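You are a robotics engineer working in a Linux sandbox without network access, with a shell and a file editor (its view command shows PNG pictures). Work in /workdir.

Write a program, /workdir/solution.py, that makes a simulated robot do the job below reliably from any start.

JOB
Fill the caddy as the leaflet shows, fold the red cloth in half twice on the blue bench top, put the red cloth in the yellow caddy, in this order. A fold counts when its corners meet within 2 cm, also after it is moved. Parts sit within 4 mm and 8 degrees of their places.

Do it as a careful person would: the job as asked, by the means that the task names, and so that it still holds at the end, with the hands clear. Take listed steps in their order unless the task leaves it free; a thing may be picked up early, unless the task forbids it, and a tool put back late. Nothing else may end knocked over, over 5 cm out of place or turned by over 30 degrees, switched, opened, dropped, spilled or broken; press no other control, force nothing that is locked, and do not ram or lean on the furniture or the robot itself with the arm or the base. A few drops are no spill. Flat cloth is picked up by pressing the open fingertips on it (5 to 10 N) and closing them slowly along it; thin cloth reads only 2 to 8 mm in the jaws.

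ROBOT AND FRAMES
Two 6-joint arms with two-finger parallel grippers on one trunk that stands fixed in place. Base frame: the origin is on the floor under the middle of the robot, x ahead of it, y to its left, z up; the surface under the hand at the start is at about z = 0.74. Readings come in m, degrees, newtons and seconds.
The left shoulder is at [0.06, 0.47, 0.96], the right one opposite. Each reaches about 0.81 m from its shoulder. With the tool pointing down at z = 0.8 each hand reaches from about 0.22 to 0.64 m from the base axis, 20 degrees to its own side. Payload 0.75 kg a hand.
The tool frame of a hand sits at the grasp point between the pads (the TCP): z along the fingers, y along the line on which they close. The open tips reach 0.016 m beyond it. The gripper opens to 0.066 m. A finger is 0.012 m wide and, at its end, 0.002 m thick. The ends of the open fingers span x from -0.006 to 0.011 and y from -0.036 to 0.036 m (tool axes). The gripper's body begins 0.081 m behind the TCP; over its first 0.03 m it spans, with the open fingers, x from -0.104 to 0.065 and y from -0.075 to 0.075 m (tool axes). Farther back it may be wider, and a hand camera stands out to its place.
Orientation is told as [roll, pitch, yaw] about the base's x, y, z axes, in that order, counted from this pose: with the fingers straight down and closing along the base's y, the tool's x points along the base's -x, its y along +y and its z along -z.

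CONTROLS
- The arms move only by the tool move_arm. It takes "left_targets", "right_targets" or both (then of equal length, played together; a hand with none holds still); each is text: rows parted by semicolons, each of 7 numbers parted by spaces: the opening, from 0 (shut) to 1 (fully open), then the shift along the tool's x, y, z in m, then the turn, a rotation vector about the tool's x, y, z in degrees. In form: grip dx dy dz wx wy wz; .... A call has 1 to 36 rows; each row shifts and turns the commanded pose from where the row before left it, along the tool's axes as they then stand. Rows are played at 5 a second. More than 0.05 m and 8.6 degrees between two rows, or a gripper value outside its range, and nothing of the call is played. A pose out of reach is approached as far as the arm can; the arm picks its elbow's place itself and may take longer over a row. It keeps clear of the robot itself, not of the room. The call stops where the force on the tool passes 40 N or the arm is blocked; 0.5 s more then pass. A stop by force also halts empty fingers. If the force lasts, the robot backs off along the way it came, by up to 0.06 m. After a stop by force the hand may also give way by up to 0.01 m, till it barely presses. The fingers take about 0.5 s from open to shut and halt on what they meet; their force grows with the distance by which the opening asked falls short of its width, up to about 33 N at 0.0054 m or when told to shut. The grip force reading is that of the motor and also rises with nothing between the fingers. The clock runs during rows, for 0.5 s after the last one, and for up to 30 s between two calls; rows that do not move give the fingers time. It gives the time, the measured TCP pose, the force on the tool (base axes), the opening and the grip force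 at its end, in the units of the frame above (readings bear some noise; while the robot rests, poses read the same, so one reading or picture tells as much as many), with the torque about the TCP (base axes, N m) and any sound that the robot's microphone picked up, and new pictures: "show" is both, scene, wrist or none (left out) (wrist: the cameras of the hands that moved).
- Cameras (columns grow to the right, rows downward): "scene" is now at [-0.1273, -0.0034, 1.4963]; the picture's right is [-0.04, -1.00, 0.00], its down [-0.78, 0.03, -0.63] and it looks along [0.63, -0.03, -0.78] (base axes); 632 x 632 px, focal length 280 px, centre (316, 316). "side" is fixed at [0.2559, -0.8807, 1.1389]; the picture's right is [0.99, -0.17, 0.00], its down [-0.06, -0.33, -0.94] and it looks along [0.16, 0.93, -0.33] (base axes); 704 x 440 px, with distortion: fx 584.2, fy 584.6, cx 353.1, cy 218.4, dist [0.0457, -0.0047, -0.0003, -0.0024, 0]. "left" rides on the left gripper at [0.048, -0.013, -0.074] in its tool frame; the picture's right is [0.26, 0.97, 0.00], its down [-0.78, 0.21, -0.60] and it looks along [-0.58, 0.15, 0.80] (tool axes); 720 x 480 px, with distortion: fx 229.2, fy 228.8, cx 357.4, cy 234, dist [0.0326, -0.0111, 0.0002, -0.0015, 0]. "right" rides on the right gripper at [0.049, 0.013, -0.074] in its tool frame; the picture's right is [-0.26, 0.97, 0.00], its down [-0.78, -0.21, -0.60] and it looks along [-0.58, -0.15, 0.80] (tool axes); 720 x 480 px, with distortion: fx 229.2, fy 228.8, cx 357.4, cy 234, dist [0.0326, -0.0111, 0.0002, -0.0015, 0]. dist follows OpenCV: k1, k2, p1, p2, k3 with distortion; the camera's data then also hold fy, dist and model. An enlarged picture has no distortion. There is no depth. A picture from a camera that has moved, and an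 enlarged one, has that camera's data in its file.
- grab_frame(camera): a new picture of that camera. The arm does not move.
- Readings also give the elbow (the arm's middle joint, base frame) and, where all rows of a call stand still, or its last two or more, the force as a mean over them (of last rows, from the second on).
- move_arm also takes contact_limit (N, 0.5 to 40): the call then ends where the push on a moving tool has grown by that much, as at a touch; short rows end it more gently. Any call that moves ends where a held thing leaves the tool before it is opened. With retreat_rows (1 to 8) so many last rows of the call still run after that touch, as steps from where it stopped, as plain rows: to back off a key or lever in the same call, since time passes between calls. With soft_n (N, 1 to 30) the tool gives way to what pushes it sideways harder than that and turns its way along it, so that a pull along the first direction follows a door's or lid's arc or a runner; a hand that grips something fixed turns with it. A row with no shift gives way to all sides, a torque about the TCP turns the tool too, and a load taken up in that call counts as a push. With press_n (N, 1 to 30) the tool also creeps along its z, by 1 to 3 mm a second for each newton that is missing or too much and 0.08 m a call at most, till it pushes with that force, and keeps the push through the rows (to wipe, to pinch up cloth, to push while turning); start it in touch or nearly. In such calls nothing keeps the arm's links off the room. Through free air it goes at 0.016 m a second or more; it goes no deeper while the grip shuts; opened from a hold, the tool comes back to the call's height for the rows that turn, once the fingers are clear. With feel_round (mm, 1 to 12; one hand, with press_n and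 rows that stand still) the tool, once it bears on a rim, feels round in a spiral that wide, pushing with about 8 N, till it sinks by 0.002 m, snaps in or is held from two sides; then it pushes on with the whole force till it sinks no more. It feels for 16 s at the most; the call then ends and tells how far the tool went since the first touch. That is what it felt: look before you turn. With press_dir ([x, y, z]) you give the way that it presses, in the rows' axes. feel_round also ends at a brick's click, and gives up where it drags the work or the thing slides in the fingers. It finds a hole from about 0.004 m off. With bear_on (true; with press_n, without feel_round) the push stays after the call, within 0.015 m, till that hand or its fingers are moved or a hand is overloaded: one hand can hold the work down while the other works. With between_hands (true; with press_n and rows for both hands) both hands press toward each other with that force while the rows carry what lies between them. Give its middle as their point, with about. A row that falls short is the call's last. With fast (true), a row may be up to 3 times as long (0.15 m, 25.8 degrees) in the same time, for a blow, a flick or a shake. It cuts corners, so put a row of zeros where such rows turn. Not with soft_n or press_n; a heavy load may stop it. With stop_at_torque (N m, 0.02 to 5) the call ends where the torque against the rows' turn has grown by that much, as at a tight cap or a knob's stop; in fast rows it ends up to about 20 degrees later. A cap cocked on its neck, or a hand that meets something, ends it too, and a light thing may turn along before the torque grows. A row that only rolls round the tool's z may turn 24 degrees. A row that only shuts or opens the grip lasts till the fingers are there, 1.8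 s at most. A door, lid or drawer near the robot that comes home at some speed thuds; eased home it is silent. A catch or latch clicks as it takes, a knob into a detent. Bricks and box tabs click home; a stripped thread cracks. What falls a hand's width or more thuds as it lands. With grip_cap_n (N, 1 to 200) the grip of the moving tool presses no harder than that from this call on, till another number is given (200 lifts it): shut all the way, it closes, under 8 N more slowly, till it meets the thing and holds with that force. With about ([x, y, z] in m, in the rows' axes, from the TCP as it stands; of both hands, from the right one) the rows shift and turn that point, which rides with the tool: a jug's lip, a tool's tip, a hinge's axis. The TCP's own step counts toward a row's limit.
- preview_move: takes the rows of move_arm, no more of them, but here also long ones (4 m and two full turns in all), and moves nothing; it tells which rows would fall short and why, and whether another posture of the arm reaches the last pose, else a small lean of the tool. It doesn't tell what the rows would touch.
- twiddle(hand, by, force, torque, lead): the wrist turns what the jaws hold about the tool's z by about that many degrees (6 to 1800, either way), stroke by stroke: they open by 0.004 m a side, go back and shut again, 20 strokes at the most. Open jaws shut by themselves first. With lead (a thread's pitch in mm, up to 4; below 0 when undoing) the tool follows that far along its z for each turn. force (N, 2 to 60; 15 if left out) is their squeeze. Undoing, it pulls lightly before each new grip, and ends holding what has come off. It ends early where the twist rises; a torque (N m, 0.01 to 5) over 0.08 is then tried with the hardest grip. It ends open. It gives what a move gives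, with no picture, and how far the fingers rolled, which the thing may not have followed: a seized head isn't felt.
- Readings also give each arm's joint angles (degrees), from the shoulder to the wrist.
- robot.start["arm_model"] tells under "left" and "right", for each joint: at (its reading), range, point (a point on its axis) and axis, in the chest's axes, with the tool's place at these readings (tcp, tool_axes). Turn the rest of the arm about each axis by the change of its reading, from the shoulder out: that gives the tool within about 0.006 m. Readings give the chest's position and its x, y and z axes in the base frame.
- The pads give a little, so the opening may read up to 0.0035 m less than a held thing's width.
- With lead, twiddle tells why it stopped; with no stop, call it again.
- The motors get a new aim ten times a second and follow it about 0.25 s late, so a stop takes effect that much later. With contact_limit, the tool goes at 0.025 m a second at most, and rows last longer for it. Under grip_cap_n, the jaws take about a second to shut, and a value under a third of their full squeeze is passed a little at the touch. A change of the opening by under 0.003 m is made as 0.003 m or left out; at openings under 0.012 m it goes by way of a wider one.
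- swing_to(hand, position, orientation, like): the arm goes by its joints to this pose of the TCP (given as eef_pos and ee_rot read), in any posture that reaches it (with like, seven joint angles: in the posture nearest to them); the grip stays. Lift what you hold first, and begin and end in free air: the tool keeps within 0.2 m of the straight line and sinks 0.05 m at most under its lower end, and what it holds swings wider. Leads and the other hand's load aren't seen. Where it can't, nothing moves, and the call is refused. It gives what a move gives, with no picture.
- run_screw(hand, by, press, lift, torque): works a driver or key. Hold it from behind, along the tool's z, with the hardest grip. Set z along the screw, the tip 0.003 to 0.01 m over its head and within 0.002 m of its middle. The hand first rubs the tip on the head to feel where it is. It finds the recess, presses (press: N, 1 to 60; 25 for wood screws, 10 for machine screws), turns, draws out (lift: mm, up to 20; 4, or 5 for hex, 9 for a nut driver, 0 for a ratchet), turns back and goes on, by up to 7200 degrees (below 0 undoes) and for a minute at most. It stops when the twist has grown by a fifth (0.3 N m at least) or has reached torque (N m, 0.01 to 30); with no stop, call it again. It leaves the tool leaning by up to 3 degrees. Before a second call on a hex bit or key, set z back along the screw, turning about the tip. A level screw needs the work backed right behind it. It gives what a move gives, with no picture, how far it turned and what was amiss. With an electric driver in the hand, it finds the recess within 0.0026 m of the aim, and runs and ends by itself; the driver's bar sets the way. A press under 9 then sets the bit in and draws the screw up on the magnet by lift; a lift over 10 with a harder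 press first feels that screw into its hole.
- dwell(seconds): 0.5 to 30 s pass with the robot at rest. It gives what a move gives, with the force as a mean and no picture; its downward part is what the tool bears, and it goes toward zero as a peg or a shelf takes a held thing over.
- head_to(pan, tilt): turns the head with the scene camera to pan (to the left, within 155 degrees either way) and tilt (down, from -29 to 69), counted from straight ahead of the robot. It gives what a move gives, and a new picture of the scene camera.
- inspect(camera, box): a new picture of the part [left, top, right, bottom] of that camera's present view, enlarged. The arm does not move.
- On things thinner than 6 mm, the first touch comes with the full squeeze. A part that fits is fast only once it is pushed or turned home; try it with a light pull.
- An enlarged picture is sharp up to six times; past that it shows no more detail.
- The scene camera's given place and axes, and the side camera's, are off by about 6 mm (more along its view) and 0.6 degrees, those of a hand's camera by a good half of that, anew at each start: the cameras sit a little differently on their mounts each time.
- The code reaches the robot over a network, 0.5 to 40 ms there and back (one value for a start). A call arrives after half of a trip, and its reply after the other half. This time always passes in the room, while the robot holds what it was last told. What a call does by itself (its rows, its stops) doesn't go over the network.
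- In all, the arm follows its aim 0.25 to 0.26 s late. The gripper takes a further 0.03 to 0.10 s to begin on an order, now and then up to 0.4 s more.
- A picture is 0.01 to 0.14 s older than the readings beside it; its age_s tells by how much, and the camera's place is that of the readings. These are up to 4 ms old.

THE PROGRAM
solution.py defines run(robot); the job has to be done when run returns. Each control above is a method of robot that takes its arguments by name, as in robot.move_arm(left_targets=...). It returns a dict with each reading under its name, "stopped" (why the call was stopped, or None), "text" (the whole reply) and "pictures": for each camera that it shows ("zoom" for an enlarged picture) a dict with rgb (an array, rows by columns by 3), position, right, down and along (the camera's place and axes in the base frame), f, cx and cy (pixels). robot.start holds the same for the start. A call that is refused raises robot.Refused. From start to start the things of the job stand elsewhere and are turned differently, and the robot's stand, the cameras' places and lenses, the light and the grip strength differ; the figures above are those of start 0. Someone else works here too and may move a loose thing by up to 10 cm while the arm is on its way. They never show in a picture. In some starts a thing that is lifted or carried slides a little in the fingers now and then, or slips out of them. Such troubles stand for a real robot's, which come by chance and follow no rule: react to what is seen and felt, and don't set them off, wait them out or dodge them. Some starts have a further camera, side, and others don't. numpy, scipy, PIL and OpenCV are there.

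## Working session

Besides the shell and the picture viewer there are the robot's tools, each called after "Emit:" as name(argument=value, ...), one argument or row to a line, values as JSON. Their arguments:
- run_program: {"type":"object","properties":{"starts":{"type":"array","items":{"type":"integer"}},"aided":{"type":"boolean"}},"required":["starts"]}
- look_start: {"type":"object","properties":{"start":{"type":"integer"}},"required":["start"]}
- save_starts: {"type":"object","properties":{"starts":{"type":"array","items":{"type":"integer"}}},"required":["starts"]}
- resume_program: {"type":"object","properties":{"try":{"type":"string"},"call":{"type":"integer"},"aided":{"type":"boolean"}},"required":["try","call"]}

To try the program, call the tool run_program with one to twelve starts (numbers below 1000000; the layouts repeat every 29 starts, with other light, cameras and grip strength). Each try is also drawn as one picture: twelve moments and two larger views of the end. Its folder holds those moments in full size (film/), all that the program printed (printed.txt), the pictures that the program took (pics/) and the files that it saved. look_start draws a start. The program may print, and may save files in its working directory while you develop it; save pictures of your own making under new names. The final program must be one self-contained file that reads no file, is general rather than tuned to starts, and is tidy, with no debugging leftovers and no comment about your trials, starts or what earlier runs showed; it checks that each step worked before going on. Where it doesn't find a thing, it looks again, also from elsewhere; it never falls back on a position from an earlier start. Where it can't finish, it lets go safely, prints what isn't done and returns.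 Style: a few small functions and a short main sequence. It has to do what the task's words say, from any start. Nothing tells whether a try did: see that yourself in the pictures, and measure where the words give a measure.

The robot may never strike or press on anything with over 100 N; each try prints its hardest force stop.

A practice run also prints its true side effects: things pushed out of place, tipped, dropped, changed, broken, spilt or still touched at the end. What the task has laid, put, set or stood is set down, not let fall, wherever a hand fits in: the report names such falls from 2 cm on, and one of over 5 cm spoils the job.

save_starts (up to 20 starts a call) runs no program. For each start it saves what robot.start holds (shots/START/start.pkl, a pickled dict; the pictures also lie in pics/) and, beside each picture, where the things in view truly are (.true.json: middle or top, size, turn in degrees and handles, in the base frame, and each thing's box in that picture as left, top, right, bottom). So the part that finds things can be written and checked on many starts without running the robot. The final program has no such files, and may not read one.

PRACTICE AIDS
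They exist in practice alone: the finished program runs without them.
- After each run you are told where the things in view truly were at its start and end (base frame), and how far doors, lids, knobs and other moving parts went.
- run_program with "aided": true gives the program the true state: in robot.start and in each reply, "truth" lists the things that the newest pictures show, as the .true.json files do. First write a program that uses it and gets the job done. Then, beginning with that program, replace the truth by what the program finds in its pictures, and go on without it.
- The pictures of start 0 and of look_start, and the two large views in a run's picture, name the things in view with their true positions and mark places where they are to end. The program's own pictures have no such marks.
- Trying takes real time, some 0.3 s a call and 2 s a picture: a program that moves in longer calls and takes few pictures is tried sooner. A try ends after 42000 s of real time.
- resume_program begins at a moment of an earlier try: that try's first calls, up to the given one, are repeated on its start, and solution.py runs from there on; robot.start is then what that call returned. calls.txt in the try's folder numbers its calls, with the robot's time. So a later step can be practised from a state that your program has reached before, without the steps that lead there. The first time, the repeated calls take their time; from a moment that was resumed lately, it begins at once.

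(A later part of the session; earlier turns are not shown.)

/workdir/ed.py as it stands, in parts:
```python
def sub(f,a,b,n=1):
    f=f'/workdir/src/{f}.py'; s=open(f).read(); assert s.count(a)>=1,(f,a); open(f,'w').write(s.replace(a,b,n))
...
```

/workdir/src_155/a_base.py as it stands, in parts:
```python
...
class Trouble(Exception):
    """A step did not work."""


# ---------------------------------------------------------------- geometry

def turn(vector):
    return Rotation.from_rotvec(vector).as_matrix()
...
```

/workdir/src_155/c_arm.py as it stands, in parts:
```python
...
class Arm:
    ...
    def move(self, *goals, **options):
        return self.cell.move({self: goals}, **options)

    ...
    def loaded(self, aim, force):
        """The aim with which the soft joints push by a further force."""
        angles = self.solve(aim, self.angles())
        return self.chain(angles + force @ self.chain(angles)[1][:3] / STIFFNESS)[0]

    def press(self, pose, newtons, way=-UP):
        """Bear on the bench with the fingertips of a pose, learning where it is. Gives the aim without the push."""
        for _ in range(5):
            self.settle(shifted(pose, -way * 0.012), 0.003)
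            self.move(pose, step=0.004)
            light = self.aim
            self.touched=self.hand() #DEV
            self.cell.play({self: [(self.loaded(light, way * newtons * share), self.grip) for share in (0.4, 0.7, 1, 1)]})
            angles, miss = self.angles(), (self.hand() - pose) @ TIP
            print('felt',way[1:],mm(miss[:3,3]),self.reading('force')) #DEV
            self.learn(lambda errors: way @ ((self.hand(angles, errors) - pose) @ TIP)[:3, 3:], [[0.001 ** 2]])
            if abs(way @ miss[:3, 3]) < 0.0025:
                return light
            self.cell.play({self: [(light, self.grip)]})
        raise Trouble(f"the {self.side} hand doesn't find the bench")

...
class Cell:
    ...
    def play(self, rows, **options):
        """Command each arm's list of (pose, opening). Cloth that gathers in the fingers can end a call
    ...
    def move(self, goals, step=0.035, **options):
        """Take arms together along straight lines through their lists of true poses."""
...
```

Emit:
run_program(
  starts=[252,289,299,302,304,305,306,311],
  aided=true,
)

```text
start 252: the program ran to its end; ended at 96 s after 74 calls; force stops 0; side effects: none; picture: runs/156_start252/film.png
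truly, at the start (base frame, m): red capped bottle middle [0.25, -0.37, 0.782], turned -162.0 degrees; green capped bottle middle [0.357, -0.086, 0.782], turned -113.0 degrees; blue capped bottle middle [0.317, -0.362, 0.782], turned -67.0 degrees; purple capped bottle middle [0.346, -0.226, 0.782], turned -123.0 degrees; small spirit bottle middle [0.342, -0.148, 0.785], turned -35.0 degrees; thermometer case middle [0.61, -0.069, 0.807], turned -84.0 degrees; black labelling marker middle [0.606, -0.021, 0.807], turned -84.0 degrees; red cloth middle [0.397, 0.171, 0.741], its own corners [[0.242, 0.369, 0.741], [0.245, -0.014, 0.742], [0.543, -0.021, 0.741], [0.541, 0.361, 0.741]], 100% lying open; blue bench top top [0.56, 0.055, 0.74], turned -90.0 degrees; yellow caddy top [0.567, -0.257, 0.745], turned 178.0 degrees; yellow caddy middle [0.539, -0.256, 0.757], turned 178.0 degrees; pen stand middle [0.608, -0.045, 0.755], turned -84.0 degrees
truly, at the end (base frame, m): red capped bottle middle [0.25, -0.37, 0.782], turned -162.0 degrees; green capped bottle middle [0.357, -0.086, 0.782], turned -113.0 degrees; blue capped bottle middle [0.317, -0.362, 0.782], turned -67.0 degrees; purple capped bottle middle [0.346, -0.226, 0.782], turned -123.0 degrees; small spirit bottle middle [0.342, -0.148, 0.785], turned -35.0 degrees; thermometer case middle [0.61, -0.069, 0.807], turned -84.0 degrees; black labelling marker middle [0.606, -0.021, 0.807], turned -84.0 degrees; red cloth middle [0.393, 0.199, 0.743], its own corners [[0.458, 0.399, 0.741], [0.454, 0.017, 0.741], [0.462, 0.005, 0.742], [0.461, 0.387, 0.743]], 53% lying open; blue bench top top [0.56, 0.055, 0.74], turned -90.0 degrees; yellow caddy top [0.567, -0.257, 0.745], turned 178.0 degrees

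start 289: the program ran to its end; ended at 88 s after 73 calls; force stops 0; side effects: none; picture: runs/156_start289/film.png
truly, at the start (base frame, m): red capped bottle middle [0.336, -0.406, 0.782], turned -97.0 degrees; green capped bottle middle [0.446, -0.541, 0.782], turned -136.0 degrees; blue capped bottle middle [0.352, -0.308, 0.782], turned -153.0 degrees; purple capped bottle middle [0.453, -0.121, 0.782], turned -34.0 degrees; small spirit bottle middle [0.337, -0.247, 0.785], turned 89.0 degrees; thermometer case middle [0.589, -0.17, 0.807], turned -99.0 degrees; black labelling marker middle [0.596, -0.122, 0.807], turned -99.0 degrees; red cloth middle [0.419, 0.154, 0.741], its own corners [[0.247, 0.337, 0.741], [0.284, -0.044, 0.742], [0.582, -0.024, 0.741], [0.545, 0.356, 0.741]], 100% lying open; blue bench top top [0.56, 0.005, 0.74], turned -90.0 degrees; yellow caddy top [0.593, -0.339, 0.745], turned -178.0 degrees; pen stand middle [0.593, -0.146, 0.755], turned -99.0 degrees; yellow caddy middle [0.565, -0.34, 0.757], turned -178.0 degrees; leaflet middle [0.758, 0.078, 0.873], turned -88.0 degrees
truly, at the end (base frame, m): red capped bottle middle [0.336, -0.406, 0.782], turned -97.0 degrees; green capped bottle middle [0.446, -0.541, 0.782], turned -136.0 degrees; blue capped bottle middle [0.352, -0.308, 0.782], turned -153.0 degrees; purple capped bottle middle [0.453, -0.121, 0.782], turned -34.0 degrees; small spirit bottle middle [0.337, -0.247, 0.785], turned 89.0 degrees; thermometer case middle [0.589, -0.17, 0.807], turned -99.0 degrees; black labelling marker middle [0.596, -0.122, 0.807], turned -99.0 degrees; red cloth middle [0.398, 0.204, 0.743], its own corners [[0.458, 0.405, 0.741], [0.462,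 0.023, 0.741], [0.468, 0.01, 0.742], [0.464, 0.391, 0.742]], 54% lying open; blue bench top top [0.56, 0.005, 0.74], turned -90.0 degrees; yellow caddy top [0.593, -0.339, 0.745], turned -178.0 degrees

start 299: the program ran to its end; ended at 105 s after 92 calls; force stops 0; side effects: none; picture: runs/156_start299/film.png
truly, at the start (base frame, m): red capped bottle middle [0.308, -0.341, 0.782], turned 22.0 degrees; green capped bottle middle [0.327, -0.115, 0.782], turned 60.0 degrees; blue capped bottle middle [0.295, -0.469, 0.782], turned -121.0 degrees; purple capped bottle middle [0.396, -0.117, 0.782], turned -16.0 degrees; small spirit bottle middle [0.231, -0.137, 0.785], turned 102.0 degrees; thermometer case middle [0.635, -0.163, 0.807], turned -106.0 degrees; black labelling marker middle [0.648, -0.117, 0.807], turned -106.0 degrees; red cloth middle [0.41, 0.104, 0.741], its own corners [[0.246, 0.295, 0.741], [0.266, -0.088, 0.742], [0.565, -0.081, 0.741], [0.545, 0.301, 0.741]], 100% lying open; blue bench top top [0.56, 0.005, 0.74], turned -90.0 degrees; yellow caddy top [0.524, -0.359, 0.745], turned 179.0 degrees; yellow caddy middle [0.496, -0.358, 0.757], turned 179.0 degrees; pen stand middle [0.642, -0.14, 0.755], turned -106.0 degrees; leaflet middle [0.767, 0.151, 0.873], turned -87.0 degrees
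truly, at the end (base frame, m): red capped bottle middle [0.308, -0.341, 0.782], turned 22.0 degrees; green capped bottle middle [0.327, -0.115, 0.782], turned 60.0 degrees; blue capped bottle middle [0.295, -0.469, 0.782], turned -121.0 degrees; purple capped bottle middle [0.414, -0.128, 0.782], turned -19.0 degrees; small spirit bottle middle [0.231, -0.137, 0.785], turned 102.0 degrees; thermometer case middle [0.635, -0.163, 0.807], turned -106.0 degrees; black labelling marker middle [0.648, -0.117, 0.807], turned -106.0 degrees; red cloth middle [0.391, 0.184, 0.742], its own corners [[0.453, 0.384, 0.741], [0.458, 0.003, 0.741], [0.462, -0.009, 0.742], [0.459, 0.373, 0.742]], 55% lying open; blue bench top top [0.56, 0.005, 0.74], turned -90.0 degrees; yellow caddy top [0.524, -0.359, 0.745], turned 179.0 degrees

start 302: the program ran to its end; ended at 91 s after 74 calls; force stops 0; side effects: none; picture: runs/156_start302/film.png
truly, at the start (base frame, m): red capped bottle middle [0.269, -0.446, 0.782], turned -63.0 degrees; green capped bottle middle [0.274, -0.356, 0.782], turned -107.0 degrees; blue capped bottle middle [0.263, -0.554, 0.782], turned -49.0 degrees; purple capped bottle middle [0.42, -0.227, 0.782], turned 9.0 degrees; small spirit bottle middle [0.35, -0.222, 0.785], turned 122.0 degrees; thermometer case middle [0.643, -0.229, 0.807], turned -94.0 degrees; black labelling marker middle [0.646, -0.181, 0.807], turned -94.0 degrees; red cloth middle [0.415, 0.072, 0.741], its own corners [[0.259, 0.269, 0.741], [0.263, -0.113, 0.742], [0.562, -0.119, 0.741], [0.558, 0.263, 0.741]], 100% lying open; blue bench top top [0.56, -0.095, 0.74], turned -90.0 degrees; yellow caddy top [0.467, -0.477, 0.745], turned 75.0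 degrees; yellow caddy middle [0.474, -0.45, 0.757], turned 75.0 degrees; leaflet middle [0.682, 0.089, 0.873], turned -89.0 degrees; pen stand middle [0.645, -0.205, 0.755], turned -94.0 degrees
truly, at the end (base frame, m): red capped bottle middle [0.269, -0.446, 0.782], turned -63.0 degrees; green capped bottle middle [0.274, -0.356, 0.782], turned -107.0 degrees; blue capped bottle middle [0.263, -0.554, 0.782], turned -49.0 degrees; purple capped bottle middle [0.42, -0.227, 0.782], turned 9.0 degrees; small spirit bottle middle [0.35, -0.222, 0.785], turned 122.0 degrees; thermometer case middle [0.643, -0.229, 0.807], turned -94.0 degrees; black labelling marker middle [0.646, -0.181, 0.807], turned -94.0 degrees; red cloth middle [0.401, 0.198, 0.742], its own corners [[0.463, 0.399, 0.741], [0.471, 0.017, 0.741], [0.468, 0.004, 0.741], [0.468, 0.386, 0.742]], 54% lying open; blue bench top top [0.56, -0.095, 0.74], turned -90.0 degrees; yellow caddy top [0.467, -0.477, 0.745], turned 75.0 degrees; yellow caddy middle [0.474, -0.45, 0.757], turned 75.0 degrees

start 304: the program ran to its end; ended at 46 s after 38 calls; force stops 1, the hardest at 40 N; side effects: tap cloth is still touched; picture: runs/156_start304/film.png
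truly, at the start (base frame, m): red capped bottle middle [0.285, -0.339, 0.782], turned -99.0 degrees; green capped bottle middle [0.22, -0.378, 0.782], turned 176.0 degrees; blue capped bottle middle [0.285, -0.238, 0.782], turned -159.0 degrees; purple capped bottle middle [0.408, -0.484, 0.782], turned 85.0 degrees; small spirit bottle middle [0.252, -0.16, 0.785], turned 67.0 degrees; thermometer case middle [0.606, -0.09, 0.807], turned -92.0 degrees; black labelling marker middle [0.608, -0.042, 0.807], turned -92.0 degrees; red cloth middle [0.387, 0.146, 0.741], its own corners [[0.242, 0.352, 0.741], [0.225, -0.031, 0.742], [0.523, -0.053, 0.741], [0.54, 0.328, 0.741]], 100% lying open; blue bench top top [0.56, 0.005, 0.74], turned -90.0 degrees; yellow caddy top [0.455, -0.272, 0.745], turned -90.0 degrees; yellow caddy middle [0.455, -0.3, 0.757], turned -90.0 degrees; pen stand middle [0.607, -0.066, 0.755], turned -92.0 degrees
truly, at the end (base frame, m): red capped bottle middle [0.285, -0.339, 0.782], turned -99.0 degrees; green capped bottle middle [0.22, -0.378, 0.782], turned 176.0 degrees; blue capped bottle middle [0.285, -0.238, 0.782], turned -159.0 degrees; purple capped bottle middle [0.408, -0.484, 0.782], turned 85.0 degrees; small spirit bottle middle [0.252, -0.16, 0.785], turned 67.0 degrees; thermometer case middle [0.606, -0.09, 0.807], turned -92.0 degrees; black labelling marker middle [0.608, -0.042, 0.807], turned -92.0 degrees; red cloth middle [0.391, 0.143, 0.741], its own corners [[0.25, 0.349, 0.741], [0.226, -0.029, 0.742], [0.523, -0.057, 0.741], [0.545, 0.322, 0.741]], 100% lying open; blue bench top top [0.56, 0.005, 0.74], turned -90.0 degrees; yellow caddy top [0.455, -0.272, 0.745], turned -90.0 degrees; pen stand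 middle [0.607, -0.066, 0.755], turned -92.0 degrees; leaflet middle [0.76, 0.035, 0.873], turned -87.0 degrees

start 305: the program ran to its end; ended at 106 s after 87 calls; force stops 0; side effects: none; picture: runs/156_start305/film.png
truly, at the start (base frame, m): red capped bottle middle [0.269, -0.39, 0.782], turned 78.0 degrees; green capped bottle middle [0.504, -0.156, 0.782], turned 27.0 degrees; blue capped bottle middle [0.258, -0.124, 0.782], turned -127.0 degrees; purple capped bottle middle [0.266, -0.27, 0.782], turned -100.0 degrees; small spirit bottle middle [0.333, -0.142, 0.785], turned -177.0 degrees; thermometer case middle [0.601, -0.099, 0.807], turned -97.0 degrees; black labelling marker middle [0.606, -0.051, 0.807], turned -97.0 degrees; red cloth middle [0.405, 0.165, 0.741], its own corners [[0.226, 0.342, 0.741], [0.277, -0.037, 0.742], [0.574, -0.007, 0.741], [0.524, 0.372, 0.741]], 100% lying open; blue bench top top [0.56, 0.005, 0.74], turned -90.0 degrees; yellow caddy top [0.47, -0.416, 0.745], turned 52.0 degrees; yellow caddy middle [0.487, -0.394, 0.757], turned 52.0 degrees; pen stand middle [0.603, -0.075, 0.755], turned -97.0 degrees
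truly, at the end (base frame, m): red capped bottle middle [0.269, -0.39, 0.782], turned 78.0 degrees; green capped bottle middle [0.504, -0.156, 0.782], turned 27.0 degrees; blue capped bottle middle [0.258, -0.124, 0.782], turned -127.0 degrees; purple capped bottle middle [0.266, -0.27, 0.782], turned -100.0 degrees; small spirit bottle middle [0.333, -0.142, 0.785], turned -177.0 degrees; thermometer case middle [0.601, -0.099, 0.807], turned -97.0 degrees; black labelling marker middle [0.606, -0.051, 0.807], turned -97.0 degrees; red cloth middle [0.409, 0.184, 0.742], its own corners [[0.47, 0.386, 0.741], [0.481, 0.004, 0.741], [0.481, -0.008, 0.742], [0.472, 0.374, 0.742]], 54% lying open; blue bench top top [0.56, 0.005, 0.74], turned -90.0 degrees; yellow caddy top [0.47, -0.416, 0.745], turned 52.0 degrees

start 306: the program ran to its end; ended at 110 s after 90 calls; force stops 0; side effects: none; picture: runs/156_start306/film.png
truly, at the start (base frame, m): red capped bottle middle [0.245, -0.377, 0.782], turned -179.0 degrees; green capped bottle middle [0.29, -0.186, 0.782], turned -55.0 degrees; blue capped bottle middle [0.268, -0.467, 0.782], turned 67.0 degrees; purple capped bottle middle [0.285, -0.256, 0.782], turned -70.0 degrees; small spirit bottle middle [0.296, -0.33, 0.785], turned 51.0 degrees; thermometer case middle [0.594, -0.124, 0.807], turned -88.0 degrees; black labelling marker middle [0.593, -0.076, 0.807], turned -88.0 degrees; red cloth middle [0.383, 0.118, 0.741], its own corners [[0.239, 0.324, 0.741], [0.221, -0.058, 0.742], [0.518, -0.081, 0.741], [0.537, 0.3, 0.741]], 100% lying open; blue bench top top [0.56, 0.005, 0.74], turned -90.0 degrees; yellow caddy top [0.521, -0.32, 0.745], turned -121.0 degrees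; yellow caddy middle [0.507, -0.344, 0.757], turned -121.0 degrees; pen stand middle [0.593, -0.1, 0.755], turned -88.0 degrees
truly, at the end (base frame, m): red capped bottle middle [0.245, -0.377, 0.782], turned -179.0 degrees; green capped bottle middle [0.29, -0.186, 0.782], turned -55.0 degrees; blue capped bottle middle [0.268, -0.467, 0.782], turned 67.0 degrees; purple capped bottle middle [0.285, -0.256, 0.782], turned -70.0 degrees; small spirit bottle middle [0.296, -0.33, 0.785], turned 51.0 degrees; thermometer case middle [0.594, -0.124, 0.807], turned -88.0 degrees; black labelling marker middle [0.593, -0.076, 0.807], turned -88.0 degrees; red cloth middle [0.406, 0.186, 0.742], its own corners [[0.472, 0.385, 0.741], [0.47, 0.003, 0.741], [0.473, -0.008, 0.742], [0.476, 0.374, 0.742]], 53% lying open; blue bench top top [0.56, 0.005, 0.74], turned -90.0 degrees; yellow caddy top [0.521, -0.32, 0.745], turned -121.0 degrees

start 311: the program ran to its end; ended at 110 s after 87 calls; force stops 0; side effects: none; picture: runs/156_start311/film.png
truly, at the start (base frame, m): red capped bottle middle [0.276, -0.443, 0.782], turned 178.0 degrees; green capped bottle middle [0.284, -0.244, 0.782], turned 101.0 degrees; blue capped bottle middle [0.326, -0.587, 0.782], turned 141.0 degrees; purple capped bottle middle [0.334, -0.172, 0.782], turned 89.0 degrees; small spirit bottle middle [0.439, -0.173, 0.785], turned -179.0 degrees; thermometer case middle [0.614, -0.236, 0.807], turned -87.0 degrees; black labelling marker middle [0.612, -0.188, 0.807], turned -87.0 degrees; red cloth middle [0.377, 0.079, 0.741], its own corners [[0.209, 0.266, 0.741], [0.237, -0.115, 0.742], [0.536, -0.102, 0.741], [0.508, 0.278, 0.741]], 100%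 lying open; blue bench top top [0.56, -0.045, 0.74], turned -90.0 degrees; yellow caddy top [0.447, -0.434, 0.745], turned 91.0 degrees; yellow caddy middle [0.447, -0.406, 0.757], turned 91.0 degrees; pen stand middle [0.613, -0.212, 0.755], turned -87.0 degrees
truly, at the end (base frame, m): red capped bottle middle [0.276, -0.443, 0.782], turned 178.0 degrees; green capped bottle middle [0.284, -0.244, 0.782], turned 101.0 degrees; blue capped bottle middle [0.326, -0.587, 0.782], turned 141.0 degrees; purple capped bottle middle [0.334, -0.172, 0.782], turned 89.0 degrees; small spirit bottle middle [0.439, -0.173, 0.785], turned -179.0 degrees; thermometer case middle [0.614, -0.236, 0.807], turned -87.0 degrees; black labelling marker middle [0.612, -0.188, 0.807], turned -87.0 degrees; red cloth middle [0.393, 0.2, 0.742], its own corners [[0.451, 0.402, 0.741], [0.461, 0.019, 0.741], [0.464, 0.008, 0.742], [0.455, 0.39, 0.742]], 53% lying open; blue bench top top [0.56, -0.045, 0.74], turned -90.0 degrees; yellow caddy top [0.447, -0.434, 0.745], turned 91.0 degrees; yellow caddy middle [0.447, -0.406, 0.757], turned 91.0 degrees
```

```bash
cd /workdir && cp src_155/f_fold.py src/f_fold.py && grep -n "V\.get" src/[a-g]_*.py | grep -v '#DEV'; tail -22 runs/156_start304/log.txt | cut -c1-200; tail -22 runs/155_start312/log.txt | grep -E "STOP|File|felt|astray" | cut -c1-200; ./mkf.sh
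```

```text
calib right 295 [ 1.2 -0.1 -0.   0.2 -0.  -0. ]
calib right 305 [ 0.3 -2.4 -1.2  0.2 -0.   0. ]
C see 35.8 [241, 335, 1] rel [[-18, -383, 1], [280, -406, 0], [298, -25, 0]] S 493 pairs 299 299 0.743 1.0 
  seen [[6, 1], [6, 2], [5, 2], [5, 0]] box-own [5, 0] [2, 2] size [298, 382] -3
VAR {'off': 0.0035, 'tilt': 6, 'most': 41, 'skip': 0, 'tab': 0.024, 'gx': 0.06, 'hz': 0.003, 'hn': 4, 'ex': 0.008, 'ey': 0.002, 'drift': 0.2}
C see 36.9 [241, 335, 1] rel [[-18, -383, 1], [280, -406, 0], [298, -25, 0]] S 493 pairs 299 299 0.743 1.0 
  seen [[6, -1], [6, 2], [4, 2], [5, -1]] box-own [5, 0] [2, 2] size [298, 381] -3
ridges [14, 14]
sight left 32 152 [11.2 -1.9  4.1 -0.4 -0.6  0.5] True
STOP 45.6 stopped in row 5 (left hand): the force on the tool passed its limit at 40 N (the readings [([0.4715, 0.1313, 0.7603], [10.9, -8.5, 3.9])]
ep=0.004)
    ~~~~~~~~~^^^^^^^^^^^^^^^^^^
  File "solution.py", line 707, in move
    return self.cell.move({self: goals}, **options)
           ~~~~~~~~~~~~~~^^^^^^^^^^^^^^^^^^^^^^^^^^
  File "solution.py", line 914, in move
    return self.play({arm: [(aim, arm.grip) for aim in arm.aims(path)] for arm, path in paths.items()}, **options)
           ~~~~~~~~~^^^^^^^^^^^^^^^^^^^^^^^^^^^^^^^^^^^^^^^^^^^^^^^^^^^^^^^^^^^^^^^^^^^^^^^^^^^^^^^^^^^^^^^^^^^^^^
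  File "solution.py", line 898, in play
    raise Trouble(stop)
<run_path>.Trouble: stopped in row 5 (left hand): the force on the tool passed its limit at 40 N (the readings are from after the stop); the commanded pose is now the measured one

felt [-0. -1.] [1, 1, 1] [-2.3, -0.9, 22.9]
astray l 1
felt [-0. -1.] [0, -1, 1] [5.3, 4.5, 19.7]
astray r 1
STOP 77.4 stopped in row 1 (left hand): the held thing left the tool; the commanded pose is now the  [([0.3914, 0.2962, 0.7585], [1.2, -0.7, 3.3])]
STOP 86.8 stopped in row 3 (right hand): the force on the tool passed its limit at 48 N (the reading [([0.4445, -0.0587, 0.7584], [1.1, 1.6, 0.4])]
  File "solution.py", line 1653, in unpinch
  File "solution.py", line 898, in play
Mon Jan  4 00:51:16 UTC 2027
```

```bash
cd /workdir && sed -n '/def press(self/,/def creep/p' src/c_arm.py && python3 - <<'E'
from ed import *
sub('a_base','''    """A step did not work."""
''','''    """A step did not work."""


class Halt(Trouble):
    """A move was cut short."""
''')
sub('c_arm','raise Trouble(stop)','raise Halt(stop)')
sub('c_arm','''            self.move(pose, step=0.004)
            light = self.aim
            self.cell.play({self: [(self.loaded(light, way * newtons * share), self.grip) for share in (0.4, 0.7, 1, 1)]})
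''','''            with contextlib.suppress(Halt):     # a stop by force is a touch too
                self.move(pose, step=0.004)
                light = self.aim
                self.cell.play({self: [(self.loaded(light, way * newtons * share), self.grip) for share in (0.4, 0.7, 1, 1)]})
''')
sub('c_arm','''            if abs(way @ miss[:3, 3]) < 0.0025:
                return light
''','''            if self.stopped:
                continue
            if abs(way @ miss[:3, 3]) < 0.0025:
                return light
''')
E
sed -n '/def press(self/,/def creep/p' src/c_arm.py; ./mkf.sh
```

```text
    def press(self, pose, newtons, way=-UP):
        """Bear on the bench with the fingertips of a pose, learning where it is. Gives the aim without the push."""
        for _ in range(5):
            self.settle(shifted(pose, -way * 0.012), 0.003)
            self.move(pose, step=0.004)
            light = self.aim
            self.touched=self.hand() #DEV
            self.cell.play({self: [(self.loaded(light, way * newtons * share), self.grip) for share in (0.4, 0.7, 1, 1)]})
            angles, miss = self.angles(), (self.hand() - pose) @ TIP
            print('felt',way[1:],mm(miss[:3,3]),self.reading('force')) #DEV
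            self.learn(lambda errors: way @ ((self.hand(angles, errors) - pose) @ TIP)[:3, 3:], [[0.001 ** 2]])
            if abs(way @ miss[:3, 3]) < 0.0025:
                return light
            self.cell.play({self: [(light, self.grip)]})
        raise Trouble(f"the {self.side} hand doesn't find the bench")

    def creep(self, point, shift):
    def press(self, pose, newtons, way=-UP):
        """Bear on the bench with the fingertips of a pose, learning where it is. Gives the aim without the push."""
        for _ in range(5):
            self.settle(shifted(pose, -way * 0.012), 0.003)
            self.move(pose, step=0.004)
            light = self.aim
            self.touched=self.hand() #DEV
            self.cell.play({self: [(self.loaded(light, way * newtons * share), self.grip) for share in (0.4, 0.7, 1, 1)]})
            angles, miss = self.angles(), (self.hand() - pose) @ TIP
            print('felt',way[1:],mm(miss[:3,3]),self.reading('force')) #DEV
            self.learn(lambda errors: way @ ((self.hand(angles, errors) - pose) @ TIP)[:3, 3:], [[0.001 ** 2]])
            if abs(way @ miss[:3, 3]) < 0.0025:
                return light
            self.cell.play({self: [(light, self.grip)]})
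        raise Trouble(f"the {self.side} hand doesn't find the bench")

    def creep(self, point, shift):
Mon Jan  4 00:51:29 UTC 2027Traceback (most recent call last):
  File "<stdin>", line 10, in <module>
  File "/workdir/ed.py", line 2, in sub
    f=f'/workdir/src/{f}.py'; s=open(f).read(); assert s.count(a)>=1,(f,a); open(f,'w').write(s.replace(a,b,n))
                                                       ^^^^^^^^^^^^^
AssertionError: ('/workdir/src/c_arm.py', '            self.move(pose, step=0.004)\n            light = self.aim\n            self.cell.play({self: [(self.loaded(light, way * newtons * share), self.grip) for share in (0.4, 0.7, 1, 1)]})\n')
```

Emit:
run_program(
  starts=[323,349,350,351,353,354,355,356,357,358,359,360],
  aided=true,
)

```text
start 323: the program ran to its end; ended at 1067 s after 888 calls; force stops 1, the hardest at 40 N; side effects: none; picture: runs/157_start323/film.png
truly, at the start (base frame, m): red capped bottle middle [0.252, -0.051, 0.782], turned -31.0 degrees; green capped bottle middle [0.256, 0.159, 0.782], turned 145.0 degrees; blue capped bottle middle [0.381, -0.259, 0.782], turned -142.0 degrees; purple capped bottle middle [0.441, 0.159, 0.782], turned 21.0 degrees; small spirit bottle middle [0.338, 0.137, 0.785], turned -162.0 degrees; thermometer case middle [0.622, 0.222, 0.807], turned -84.0 degrees; black labelling marker middle [0.617, 0.27, 0.807], turned -84.0 degrees; red cloth middle [0.404, 0.432, 0.741], its own corners [[0.226, 0.61, 0.741], [0.275, 0.23, 0.742], [0.573, 0.26, 0.741], [0.523, 0.638, 0.741]], 100% lying open; blue bench top top [0.56, 0.305, 0.74], turned -90.0 degrees; yellow caddy top [0.468, -0.043, 0.745], turned -177.0 degrees; yellow caddy middle [0.44,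 -0.045, 0.757], turned -177.0 degrees; pen stand middle [0.62, 0.246, 0.755], turned -84.0 degrees
truly, at the end (base frame, m): red capped bottle middle [0.355, 0.071, 0.787], turned -54.0 degrees; green capped bottle middle [0.353, 0.025, 0.787], turned 114.0 degrees; blue capped bottle middle [0.35, -0.022, 0.787], turned -151.0 degrees; purple capped bottle middle [0.347, -0.069, 0.787], turned 32.0 degrees; small spirit bottle middle [0.345, -0.106, 0.789], turned 164.0 degrees; thermometer case middle [0.361, -0.137, 0.807], turned -127.0 degrees; black labelling marker middle [0.326, -0.136, 0.808], turned -150.0 degrees; red cloth middle [0.485, -0.029, 0.755], its own corners [[0.552, -0.118, 0.751], [0.55, -0.111, 0.746], [0.549, -0.123, 0.748], [0.551, -0.117, 0.75]], 25% lying open; blue bench top top [0.56, 0.305, 0.74], turned -90.0 degrees; yellow caddy top [0.477, -0.034, 0.745], turned 177.0 degrees; blue cool pack middle [0.31, -0.705, 0.748], turned -6.0 degrees

start 349: the program ran to its end; ended at 1157 s after 958 calls; force stops 0; side effects: none; picture: runs/157_start349/film.png
truly, at the start (base frame, m): red capped bottle middle [0.308, -0.314, 0.782], turned -110.0 degrees; green capped bottle middle [0.263, -0.097, 0.782], turned -115.0 degrees; blue capped bottle middle [0.271, -0.213, 0.782], turned -103.0 degrees; purple capped bottle middle [0.295, -0.425, 0.782], turned 11.0 degrees; small spirit bottle middle [0.258, -0.034, 0.785], turned 154.0 degrees; thermometer case middle [0.597, 0.004, 0.807], turned -104.0 degrees; black labelling marker middle [0.609, 0.05, 0.807], turned -104.0 degrees; red cloth middle [0.398, 0.266, 0.741], its own corners [[0.214, 0.437, 0.741], [0.277, 0.059, 0.742], [0.573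, 0.1, 0.741], [0.51, 0.477, 0.741]], 100% lying open; blue bench top top [0.56, 0.105, 0.74], turned -90.0 degrees; yellow caddy top [0.537, -0.219, 0.745], turned -163.0 degrees; yellow caddy middle [0.51, -0.227, 0.757], turned -163.0 degrees; pen stand middle [0.603, 0.027, 0.755], turned -104.0 degrees
truly, at the end (base frame, m): red capped bottle middle [0.404, -0.134, 0.787], turned -145.0 degrees; green capped bottle middle [0.413, -0.18, 0.787], turned -157.0 degrees; blue capped bottle middle [0.422, -0.227, 0.787], turned -122.0 degrees; purple capped bottle middle [0.43, -0.273, 0.787], turned 28.0 degrees; small spirit bottle middle [0.437, -0.311, 0.789], turned 97.0 degrees; thermometer case middle [0.461, -0.336, 0.807], turned -105.0 degrees; black labelling marker middle [0.426, -0.344, 0.808], turned -157.0 degrees; red cloth middle [0.552, -0.213, 0.75], its own corners [[0.648, -0.278, 0.747], [0.64, -0.275, 0.746], [0.638, -0.28, 0.747], [0.629, -0.284, 0.75]], 27% lying open; blue bench top top [0.56, 0.105, 0.74], turned -90.0 degrees; yellow caddy top [0.548, -0.208, 0.745], turned -169.0 degrees; blue cool pack middle [0.31, -0.905, 0.748], turned -6.0 degrees

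start 350: the program ran to its end; ended at 690 s after 601 calls; force stops 0; side effects: none; picture: runs/157_start350/film.png
truly, at the start (base frame, m): red capped bottle middle [0.282, -0.304, 0.782], turned -56.0 degrees; green capped bottle middle [0.397, -0.052, 0.782], turned 5.0 degrees; blue capped bottle middle [0.316, -0.368, 0.782], turned 23.0 degrees; purple capped bottle middle [0.464, -0.014, 0.782], turned 4.0 degrees; small spirit bottle middle [0.246, -0.028, 0.785], turned -48.0 degrees; thermometer case middle [0.563, -0.085, 0.807], turned -83.0 degrees; black labelling marker middle [0.558, -0.037, 0.807], turned -83.0 degrees; red cloth middle [0.399, 0.239, 0.741], its own corners [[0.241, 0.434, 0.741], [0.25, 0.052, 0.742], [0.549, 0.05, 0.741], [0.539, 0.432, 0.741]], 100% lying open; blue bench top top [0.56, 0.105, 0.74], turned -90.0 degrees; yellow caddy top [0.516, -0.311, 0.745], turned 104.0 degrees; yellow caddy middle [0.509, -0.284, 0.757], turned 104.0 degrees; pen stand middle [0.561, -0.061, 0.755], turned -83.0 degrees
truly, at the end (base frame, m): red capped bottle middle [0.596, -0.169, 0.787], turned 29.0 degrees; green capped bottle middle [0.549, -0.178, 0.787], turned 45.0 degrees; blue capped bottle middle [0.503, -0.187, 0.787], turned 77.0 degrees; purple capped bottle middle [0.456, -0.195, 0.787], turned -9.0 degrees; small spirit bottle middle [0.42, -0.203, 0.789], turned -78.0 degrees; thermometer case middle [0.393, -0.226, 0.807], turned -92.0 degrees; black labelling marker middle [0.387, -0.19, 0.808], turned -91.0 degrees; red cloth middle [0.53, -0.309, 0.751], its own corners [[0.463, -0.396, 0.751], [0.467, -0.394, 0.746], [0.452, -0.394, 0.746], [0.461, -0.398, 0.75]], 29% lying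 open; blue bench top top [0.56, 0.105, 0.74], turned -90.0 degrees; yellow caddy top [0.522, -0.314, 0.745], turned 101.0 degrees; blue cool pack middle [0.31, -0.905, 0.748], turned -6.0 degrees

start 351: the program ran to its end; ended at 824 s after 697 calls; force stops 0; side effects: none; picture: runs/157_start351/film.png
truly, at the start (base frame, m): red capped bottle middle [0.372, -0.017, 0.782], turned 168.0 degrees; green capped bottle middle [0.303, -0.345, 0.782], turned -119.0 degrees; blue capped bottle middle [0.289, -0.28, 0.782], turned -164.0 degrees; purple capped bottle middle [0.263, -0.203, 0.782], turned 40.0 degrees; small spirit bottle middle [0.327, -0.192, 0.785], turned 102.0 degrees; thermometer case middle [0.637, 0.043, 0.807], turned -56.0 degrees; black labelling marker middle [0.61, 0.083, 0.807], turned -56.0 degrees; red cloth middle [0.385, 0.236, 0.741], its own corners [[0.221, 0.427, 0.741], [0.241, 0.045, 0.742], [0.539, 0.051, 0.741], [0.52, 0.432, 0.741]], 100% lying open; blue bench top top [0.56, 0.105, 0.74], turned -90.0 degrees; yellow caddy top [0.55, -0.272, 0.745], turned 125.0 degrees; yellow caddy middle [0.534, -0.249, 0.757], turned 125.0 degrees; pen stand middle [0.624, 0.063, 0.755], turned -56.0 degrees; leaflet middle [0.785, 0.183, 0.873], turned -90.0 degrees
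truly, at the end (base frame, m): red capped bottle middle [0.568, -0.101, 0.787], turned 79.0 degrees; green capped bottle middle [0.527, -0.125, 0.787], turned -143.0 degrees; blue capped bottle middle [0.487, -0.149, 0.787], turned 163.0 degrees; purple capped bottle middle [0.446, -0.172, 0.787], turned 25.0 degrees; small spirit bottle middle [0.414, -0.191, 0.789], turned 105.0 degrees; thermometer case middle [0.397, -0.221, 0.807], turned -103.0 degrees; black labelling marker middle [0.379, -0.191, 0.807], turned -96.0 degrees; red cloth middle [0.555, -0.252, 0.751], its own corners [[0.519, -0.357, 0.751], [0.525, -0.356, 0.746], [0.513, -0.362, 0.747], [0.522, -0.354, 0.749]], 27% lying open; blue bench top top [0.56, 0.105, 0.74], turned -90.0 degrees; yellow caddy top [0.547, -0.261, 0.745], turned 121.0 degrees; blue cool pack middle [0.31, -0.905, 0.748], turned -6.0 degrees

start 353: the program ran to its end; ended at 678 s after 599 calls; force stops 0; side effects: none; picture: runs/157_start353/film.png
truly, at the start (base frame, m): red capped bottle middle [0.425, -0.064, 0.782], turned -15.0 degrees; green capped bottle middle [0.255, -0.274, 0.782], turned 129.0 degrees; blue capped bottle middle [0.324, -0.402, 0.782], turned 24.0 degrees; purple capped bottle middle [0.341, -0.031, 0.782], turned 10.0 degrees; small spirit bottle middle [0.258, -0.141, 0.785], turned -146.0 degrees; thermometer case middle [0.545, -0.059, 0.807], turned -55.0 degrees; black labelling marker middle [0.518, -0.02, 0.807], turned -55.0 degrees; red cloth middle [0.401, 0.272, 0.741], its own corners [[0.262, 0.482, 0.741], [0.234, 0.1, 0.742], [0.531, 0.069, 0.741], [0.559, 0.45, 0.741]], 100% lying open; blue bench top top [0.56, 0.105, 0.74], turned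 -90.0 degrees; yellow caddy top [0.507, -0.285, 0.745], turned 81.0 degrees; yellow caddy middle [0.511, -0.257, 0.757], turned 81.0 degrees; pen stand middle [0.531, -0.039, 0.755], turned -55.0 degrees
truly, at the end (base frame, m): red capped bottle middle [0.642, -0.207, 0.787], turned -24.0 degrees; green capped bottle middle [0.597, -0.195, 0.787], turned 130.0 degrees; blue capped bottle middle [0.552, -0.182, 0.787], turned 67.0 degrees; purple capped bottle middle [0.506, -0.169, 0.787], turned -17.0 degrees; small spirit bottle middle [0.471, -0.159, 0.789], turned -173.0 degrees; thermometer case middle [0.436, -0.169, 0.807], turned -63.0 degrees; black labelling marker middle [0.445, -0.135, 0.808], turned -62.0 degrees; red cloth middle [0.515, -0.306, 0.752], its own corners [[0.41, -0.356, 0.751], [0.427, -0.365, 0.746], [0.414, -0.352, 0.748], [0.419, -0.358, 0.749]], 26% lying open; blue bench top top [0.56, 0.105, 0.74], turned -90.0 degrees; yellow caddy top [0.512, -0.304, 0.745], turned 75.0 degrees; blue cool pack middle [0.31, -0.905, 0.748], turned -6.0 degrees

start 354: the program ran to its end; ended at 762 s after 671 calls; force stops 0; side effects: none; picture: runs/157_start354/film.png
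truly, at the start (base frame, m): red capped bottle middle [0.347, -0.332, 0.782], turned 48.0 degrees; green capped bottle middle [0.399, -0.254, 0.782], turned -22.0 degrees; blue capped bottle middle [0.354, -0.482, 0.782], turned -89.0 degrees; purple capped bottle middle [0.318, -0.593, 0.782], turned -29.0 degrees; small spirit bottle middle [0.311, -0.209, 0.785], turned -120.0 degrees; thermometer case middle [0.661, -0.174, 0.807], turned -106.0 degrees; black labelling marker middle [0.674, -0.128, 0.807], turned -106.0 degrees; red cloth middle [0.455, 0.02, 0.741], its own corners [[0.285, 0.205, 0.741], [0.318, -0.176, 0.742], [0.616, -0.159, 0.741], [0.583, 0.221, 0.741]], 100% lying open; blue bench top top [0.61, -0.095, 0.74], turned -90.0 degrees; yellow caddy top [0.574, -0.518, 0.745], turned 119.0 degrees; yellow caddy middle [0.56, -0.494, 0.757], turned 119.0 degrees; pen stand middle [0.667, -0.151, 0.755], turned -106.0 degrees
truly, at the end (base frame, m): red capped bottle middle [0.608, -0.361, 0.787], turned -19.0 degrees; green capped bottle middle [0.566, -0.382, 0.787], turned -40.0 degrees; blue capped bottle middle [0.523, -0.401, 0.787], turned -112.0 degrees; purple capped bottle middle [0.48, -0.423, 0.787], turned 5.0 degrees; small spirit bottle middle [0.447, -0.44, 0.789], turned -170.0 degrees; thermometer case middle [0.428, -0.47, 0.807], turned -126.0 degrees; black labelling marker middle [0.413, -0.438, 0.808], turned -98.0 degrees; red cloth middle [0.576, -0.515, 0.751], its own corners [[0.537, -0.618, 0.752], [0.537, -0.614, 0.746], [0.528, -0.622, 0.747], [0.538, -0.618, 0.75]], 29% lying open; blue bench top top [0.61, -0.095, 0.74], turned -90.0 degrees; yellow caddy top [0.575, -0.519, 0.745], turned 117.0 degrees

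start 355: the program ran to its end; ended at 687 s after 613 calls; force stops 0; side effects: none; picture: runs/157_start355/film.png
truly, at the start (base frame, m): red capped bottle middle [0.364, -0.163, 0.782], turned 6.0 degrees; green capped bottle middle [0.26, -0.416, 0.782], turned 12.0 degrees; blue capped bottle middle [0.33, -0.567, 0.782], turned -50.0 degrees; purple capped bottle middle [0.254, -0.258, 0.782], turned 51.0 degrees; small spirit bottle middle [0.254, -0.187, 0.785], turned 55.0 degrees; thermometer case middle [0.611, -0.166, 0.807], turned -106.0 degrees; black labelling marker middle [0.625, -0.12, 0.807], turned -106.0 degrees; red cloth middle [0.384, 0.06, 0.741], its own corners [[0.226, 0.256, 0.741], [0.234, -0.127, 0.742], [0.533, -0.13, 0.741], [0.525, 0.252, 0.741]], 100% lying open; blue bench top top [0.56, -0.045, 0.74], turned -90.0 degrees; yellow caddy top [0.455, -0.322, 0.745], turned -90.0 degrees; yellow caddy middle [0.455, -0.35, 0.757], turned -90.0 degrees; pen stand middle [0.618, -0.143, 0.755], turned -106.0 degrees; leaflet middle [0.754, 0.155, 0.873], turned -92.0 degrees
truly, at the end (base frame, m): red capped bottle middle [0.361, -0.459, 0.787], turned -42.0 degrees; green capped bottle middle [0.408, -0.457, 0.787], turned 7.0 degrees; blue capped bottle middle [0.453, -0.454, 0.787], turned -28.0 degrees; purple capped bottle middle [0.501, -0.452, 0.787], turned 4.0 degrees; small spirit bottle middle [0.537, -0.451, 0.789], turned -35.0 degrees; thermometer case middle [0.567, -0.431, 0.807], turned -143.0 degrees; black labelling marker middle [0.569, -0.466, 0.807], turned -104.0 degrees; red cloth middle [0.455, -0.327, 0.753], its own corners [[0.525, -0.239, 0.752], [0.521, -0.246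, 0.746], [0.533, -0.241, 0.747], [0.522, -0.239, 0.75]], 27% lying open; blue bench top top [0.56, -0.045, 0.74], turned -90.0 degrees; yellow caddy top [0.453, -0.326, 0.745], turned -87.0 degrees; yellow caddy middle [0.454, -0.354, 0.757], turned -87.0 degrees

start 356: the program ran to its end; ended at 815 s after 711 calls; force stops 0; side effects: none; picture: runs/157_start356/film.png
truly, at the start (base frame, m): red capped bottle middle [0.301, -0.214, 0.782], turned -134.0 degrees; green capped bottle middle [0.348, 0.022, 0.782], turned -23.0 degrees; blue capped bottle middle [0.331, -0.366, 0.782], turned 43.0 degrees; purple capped bottle middle [0.292, -0.295, 0.782], turned -166.0 degrees; small spirit bottle middle [0.321, -0.09, 0.785], turned 96.0 degrees; thermometer case middle [0.649, 0.074, 0.807], turned -92.0 degrees; black labelling marker middle [0.65, 0.122, 0.807], turned -92.0 degrees; red cloth middle [0.459, 0.298, 0.741], its own corners [[0.291, 0.485, 0.741], [0.32, 0.103, 0.742], [0.618, 0.117, 0.741], [0.589, 0.498, 0.741]], 100% lying open; blue bench top top [0.61, 0.155, 0.74], turned -90.0 degrees; yellow caddy top [0.575, -0.189, 0.745], turned -130.0 degrees; yellow caddy middle [0.557, -0.21, 0.757], turned -130.0 degrees
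truly, at the end (base frame, m): red capped bottle middle [0.438, -0.232, 0.787], turned -150.0 degrees; green capped bottle middle [0.479, -0.256, 0.787], turned -42.0 degrees; blue capped bottle middle [0.519, -0.281, 0.787], turned 52.0 degrees; purple capped bottle middle [0.56, -0.305, 0.787], turned -175.0 degrees; small spirit bottle middle [0.592, -0.324, 0.789], turned 73.0 degrees; thermometer case middle [0.626, -0.324, 0.807], turned -103.0 degrees; black labelling marker middle [0.608, -0.354, 0.808], turned -155.0 degrees; red cloth middle [0.574, -0.173, 0.754], its own corners [[0.681, -0.15, 0.751], [0.676, -0.139, 0.746], [0.684, -0.151, 0.748], [0.676, -0.148, 0.749]], 26% lying open; blue bench top top [0.61, 0.155, 0.74], turned -90.0 degrees; yellow caddy top [0.59, -0.174, 0.745], turned -121.0 degrees; blue cool pack middle [0.36, -0.855, 0.748], turned -6.0 degrees

start 357: the program ran to its end; ended at 833 s after 698 calls; force stops 0; side effects: none; picture: runs/157_start357/film.png
truly, at the start (base frame, m): red capped bottle middle [0.308, -0.341, 0.782], turned 22.0 degrees; green capped bottle middle [0.327, -0.114, 0.782], turned 60.0 degrees; blue capped bottle middle [0.295, -0.469, 0.782], turned -121.0 degrees; purple capped bottle middle [0.396, -0.117, 0.782], turned -16.0 degrees; small spirit bottle middle [0.231, -0.137, 0.785], turned 102.0 degrees; thermometer case middle [0.635, -0.163, 0.807], turned -106.0 degrees; black labelling marker middle [0.648, -0.116, 0.807], turned -106.0 degrees; red cloth middle [0.41, 0.104, 0.741], its own corners [[0.246, 0.295, 0.741], [0.266, -0.088, 0.742], [0.565, -0.081, 0.741], [0.545, 0.301, 0.741]], 100% lying open; blue bench top top [0.56, 0.005, 0.74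], turned -90.0 degrees; yellow caddy top [0.524, -0.359, 0.745], turned 179.0 degrees; yellow caddy middle [0.496, -0.358, 0.757], turned 179.0 degrees
truly, at the end (base frame, m): red capped bottle middle [0.422, -0.247, 0.787], turned 37.0 degrees; green capped bottle middle [0.416, -0.293, 0.787], turned 20.0 degrees; blue capped bottle middle [0.411, -0.34, 0.787], turned -139.0 degrees; purple capped bottle middle [0.407, -0.387, 0.787], turned -91.0 degrees; small spirit bottle middle [0.403, -0.425, 0.789], turned 25.0 degrees; thermometer case middle [0.419, -0.455, 0.807], turned -131.0 degrees; black labelling marker middle [0.384, -0.452, 0.808], turned -18.0 degrees; red cloth middle [0.535, -0.357, 0.752], its own corners [[0.609, -0.441, 0.753], [0.607, -0.435, 0.746], [0.606, -0.446, 0.746], [0.607, -0.439, 0.751]], 28% lying open; blue bench top top [0.56, 0.005, 0.74], turned -90.0 degrees; yellow caddy top [0.539, -0.358, 0.745], turned 175.0 degrees

start 358: the program ran to its end; ended at 764 s after 666 calls; force stops 0; side effects: none; picture: runs/157_start358/film.png
truly, at the start (base frame, m): red capped bottle middle [0.289, -0.432, 0.782], turned -123.0 degrees; green capped bottle middle [0.248, -0.049, 0.782], turned 91.0 degrees; blue capped bottle middle [0.25, -0.113, 0.782], turned 57.0 degrees; purple capped bottle middle [0.268, -0.302, 0.782], turned 114.0 degrees; small spirit bottle middle [0.303, -0.028, 0.785], turned 63.0 degrees; thermometer case middle [0.599, -0.004, 0.807], turned -94.0 degrees; black labelling marker middle [0.602, 0.044, 0.807], turned -94.0 degrees; red cloth middle [0.41, 0.204, 0.741], its own corners [[0.246, 0.395, 0.741], [0.266, 0.012, 0.742], [0.565, 0.019, 0.741], [0.545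, 0.401, 0.741]], 100% lying open; blue bench top top [0.56, 0.105, 0.74], turned -90.0 degrees; yellow caddy top [0.455, -0.172, 0.745], turned -90.0 degrees; yellow caddy middle [0.455, -0.2, 0.757], turned -90.0 degrees; pen stand middle [0.601, 0.02, 0.755], turned -94.0 degrees
truly, at the end (base frame, m): red capped bottle middle [0.374, -0.296, 0.787], turned -103.0 degrees; green capped bottle middle [0.42, -0.289, 0.787], turned 56.0 degrees; blue capped bottle middle [0.467, -0.283, 0.787], turned 9.0 degrees; purple capped bottle middle [0.513, -0.277, 0.787], turned 94.0 degrees; small spirit bottle middle [0.551, -0.27, 0.789], turned -24.0 degrees; thermometer case middle [0.578, -0.248, 0.807], turned 178.0 degrees; black labelling marker middle [0.583, -0.283, 0.807], turned -115.0 degrees; red cloth middle [0.463, -0.151, 0.752], its own corners [[0.516, -0.059, 0.752], [0.507, -0.056, 0.746], [0.523, -0.053, 0.746], [0.514, -0.055, 0.75]], 28% lying open; blue bench top top [0.56, 0.105, 0.74], turned -90.0 degrees; yellow caddy top [0.454, -0.155, 0.745], turned -82.0 degrees; blue cool pack middle [0.31, -0.905, 0.748], turned -6.0 degrees

start 359: the program ran to its end; ended at 822 s after 705 calls; force stops 0; side effects: none; picture: runs/157_start359/film.png
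truly, at the start (base frame, m): red capped bottle middle [0.441, -0.057, 0.782], turned 107.0 degrees; green capped bottle middle [0.527, -0.088, 0.782], turned 82.0 degrees; blue capped bottle middle [0.258, -0.264, 0.782], turned -56.0 degrees; purple capped bottle middle [0.278, -0.095, 0.782], turned -170.0 degrees; small spirit bottle middle [0.366, -0.072, 0.785], turned -2.0 degrees; thermometer case middle [0.599, -0.009, 0.807], turned -98.0 degrees; black labelling marker middle [0.605, 0.039, 0.807], turned -98.0 degrees; red cloth middle [0.384, 0.208, 0.741], its own corners [[0.218, 0.397, 0.741], [0.242, 0.015, 0.742], [0.54, 0.025, 0.741], [0.517, 0.406, 0.741]], 100% lying open; blue bench top top [0.56, 0.105, 0.74], turned -90.0 degrees; yellow caddy top [0.48, -0.325, 0.745], turned 110.0 degrees; yellow caddy middle [0.471, -0.299, 0.757], turned 110.0 degrees; pen stand middle [0.602, 0.015, 0.755], turned -98.0 degrees
truly, at the end (base frame, m): red capped bottle middle [0.543, -0.174, 0.787], turned 144.0 degrees; green capped bottle middle [0.499, -0.186, 0.787], turned 145.0 degrees; blue capped bottle middle [0.454, -0.199, 0.787], turned -28.0 degrees; purple capped bottle middle [0.408, -0.214, 0.787], turned 152.0 degrees; small spirit bottle middle [0.372, -0.224, 0.789], turned -23.0 degrees; thermometer case middle [0.349, -0.252, 0.807], turned -62.0 degrees; black labelling marker middle [0.339, -0.217, 0.808], turned -130.0 degrees; red cloth middle [0.491, -0.32, 0.752], its own corners [[0.436, -0.42, 0.752], [0.446, -0.416, 0.746], [0.433, -0.419, 0.747], [0.439, -0.418, 0.75]], 27% lying open; blue bench top top [0.56, 0.105, 0.74], turned -90.0 degrees; yellow caddy top [0.486, -0.324, 0.745], turned 107.0 degrees; blue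 cool pack middle [0.31, -0.905, 0.748], turned -6.0 degrees

start 360: the program ran to its end; ended at 638 s after 584 calls; force stops 0; side effects: none; picture: runs/157_start360/film.png
truly, at the start (base frame, m): red capped bottle middle [0.269, -0.446, 0.782], turned -63.0 degrees; green capped bottle middle [0.274, -0.356, 0.782], turned -107.0 degrees; blue capped bottle middle [0.263, -0.554, 0.782], turned -49.0 degrees; purple capped bottle middle [0.42, -0.227, 0.782], turned 9.0 degrees; small spirit bottle middle [0.35, -0.222, 0.785], turned 122.0 degrees; thermometer case middle [0.643, -0.229, 0.807], turned -94.0 degrees; black labelling marker middle [0.646, -0.182, 0.807], turned -94.0 degrees; red cloth middle [0.415, 0.072, 0.741], its own corners [[0.259, 0.269, 0.741], [0.263, -0.113, 0.742], [0.562, -0.119, 0.741], [0.558, 0.263, 0.741]], 100% lying open; blue bench top top [0.56, -0.095, 0.74], turned -90.0 degrees; yellow caddy top [0.467, -0.477, 0.745], turned 75.0 degrees; yellow caddy middle [0.474, -0.45, 0.757], turned 75.0 degrees; leaflet middle [0.682, 0.088, 0.873], turned -89.0 degrees; pen stand middle [0.645, -0.205, 0.755], turned -94.0 degrees
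truly, at the end (base frame, m): red capped bottle middle [0.603, -0.407, 0.787], turned -11.0 degrees; green capped bottle middle [0.561, -0.391, 0.787], turned -89.0 degrees; blue capped bottle middle [0.516, -0.373, 0.787], turned 16.0 degrees; purple capped bottle middle [0.472, -0.358, 0.787], turned -5.0 degrees; small spirit bottle middle [0.437, -0.345, 0.789], turned 97.0 degrees; thermometer case middle [0.403, -0.351, 0.807], turned -97.0 degrees; black labelling marker middle [0.415, -0.318, 0.808], turned -106.0 degrees; red cloth middle [0.473, -0.495, 0.753], its own corners [[0.37, -0.539, 0.751], [0.377, -0.547, 0.746], [0.366, -0.54, 0.748], [0.377, -0.539, 0.749]], 26% lying open; blue bench top top [0.56, -0.095, 0.74], turned -90.0 degrees; yellow caddy top [0.467, -0.492, 0.745], turned 70.0 degrees; yellow caddy middle [0.477, -0.466, 0.757], turned 70.0 degrees
```

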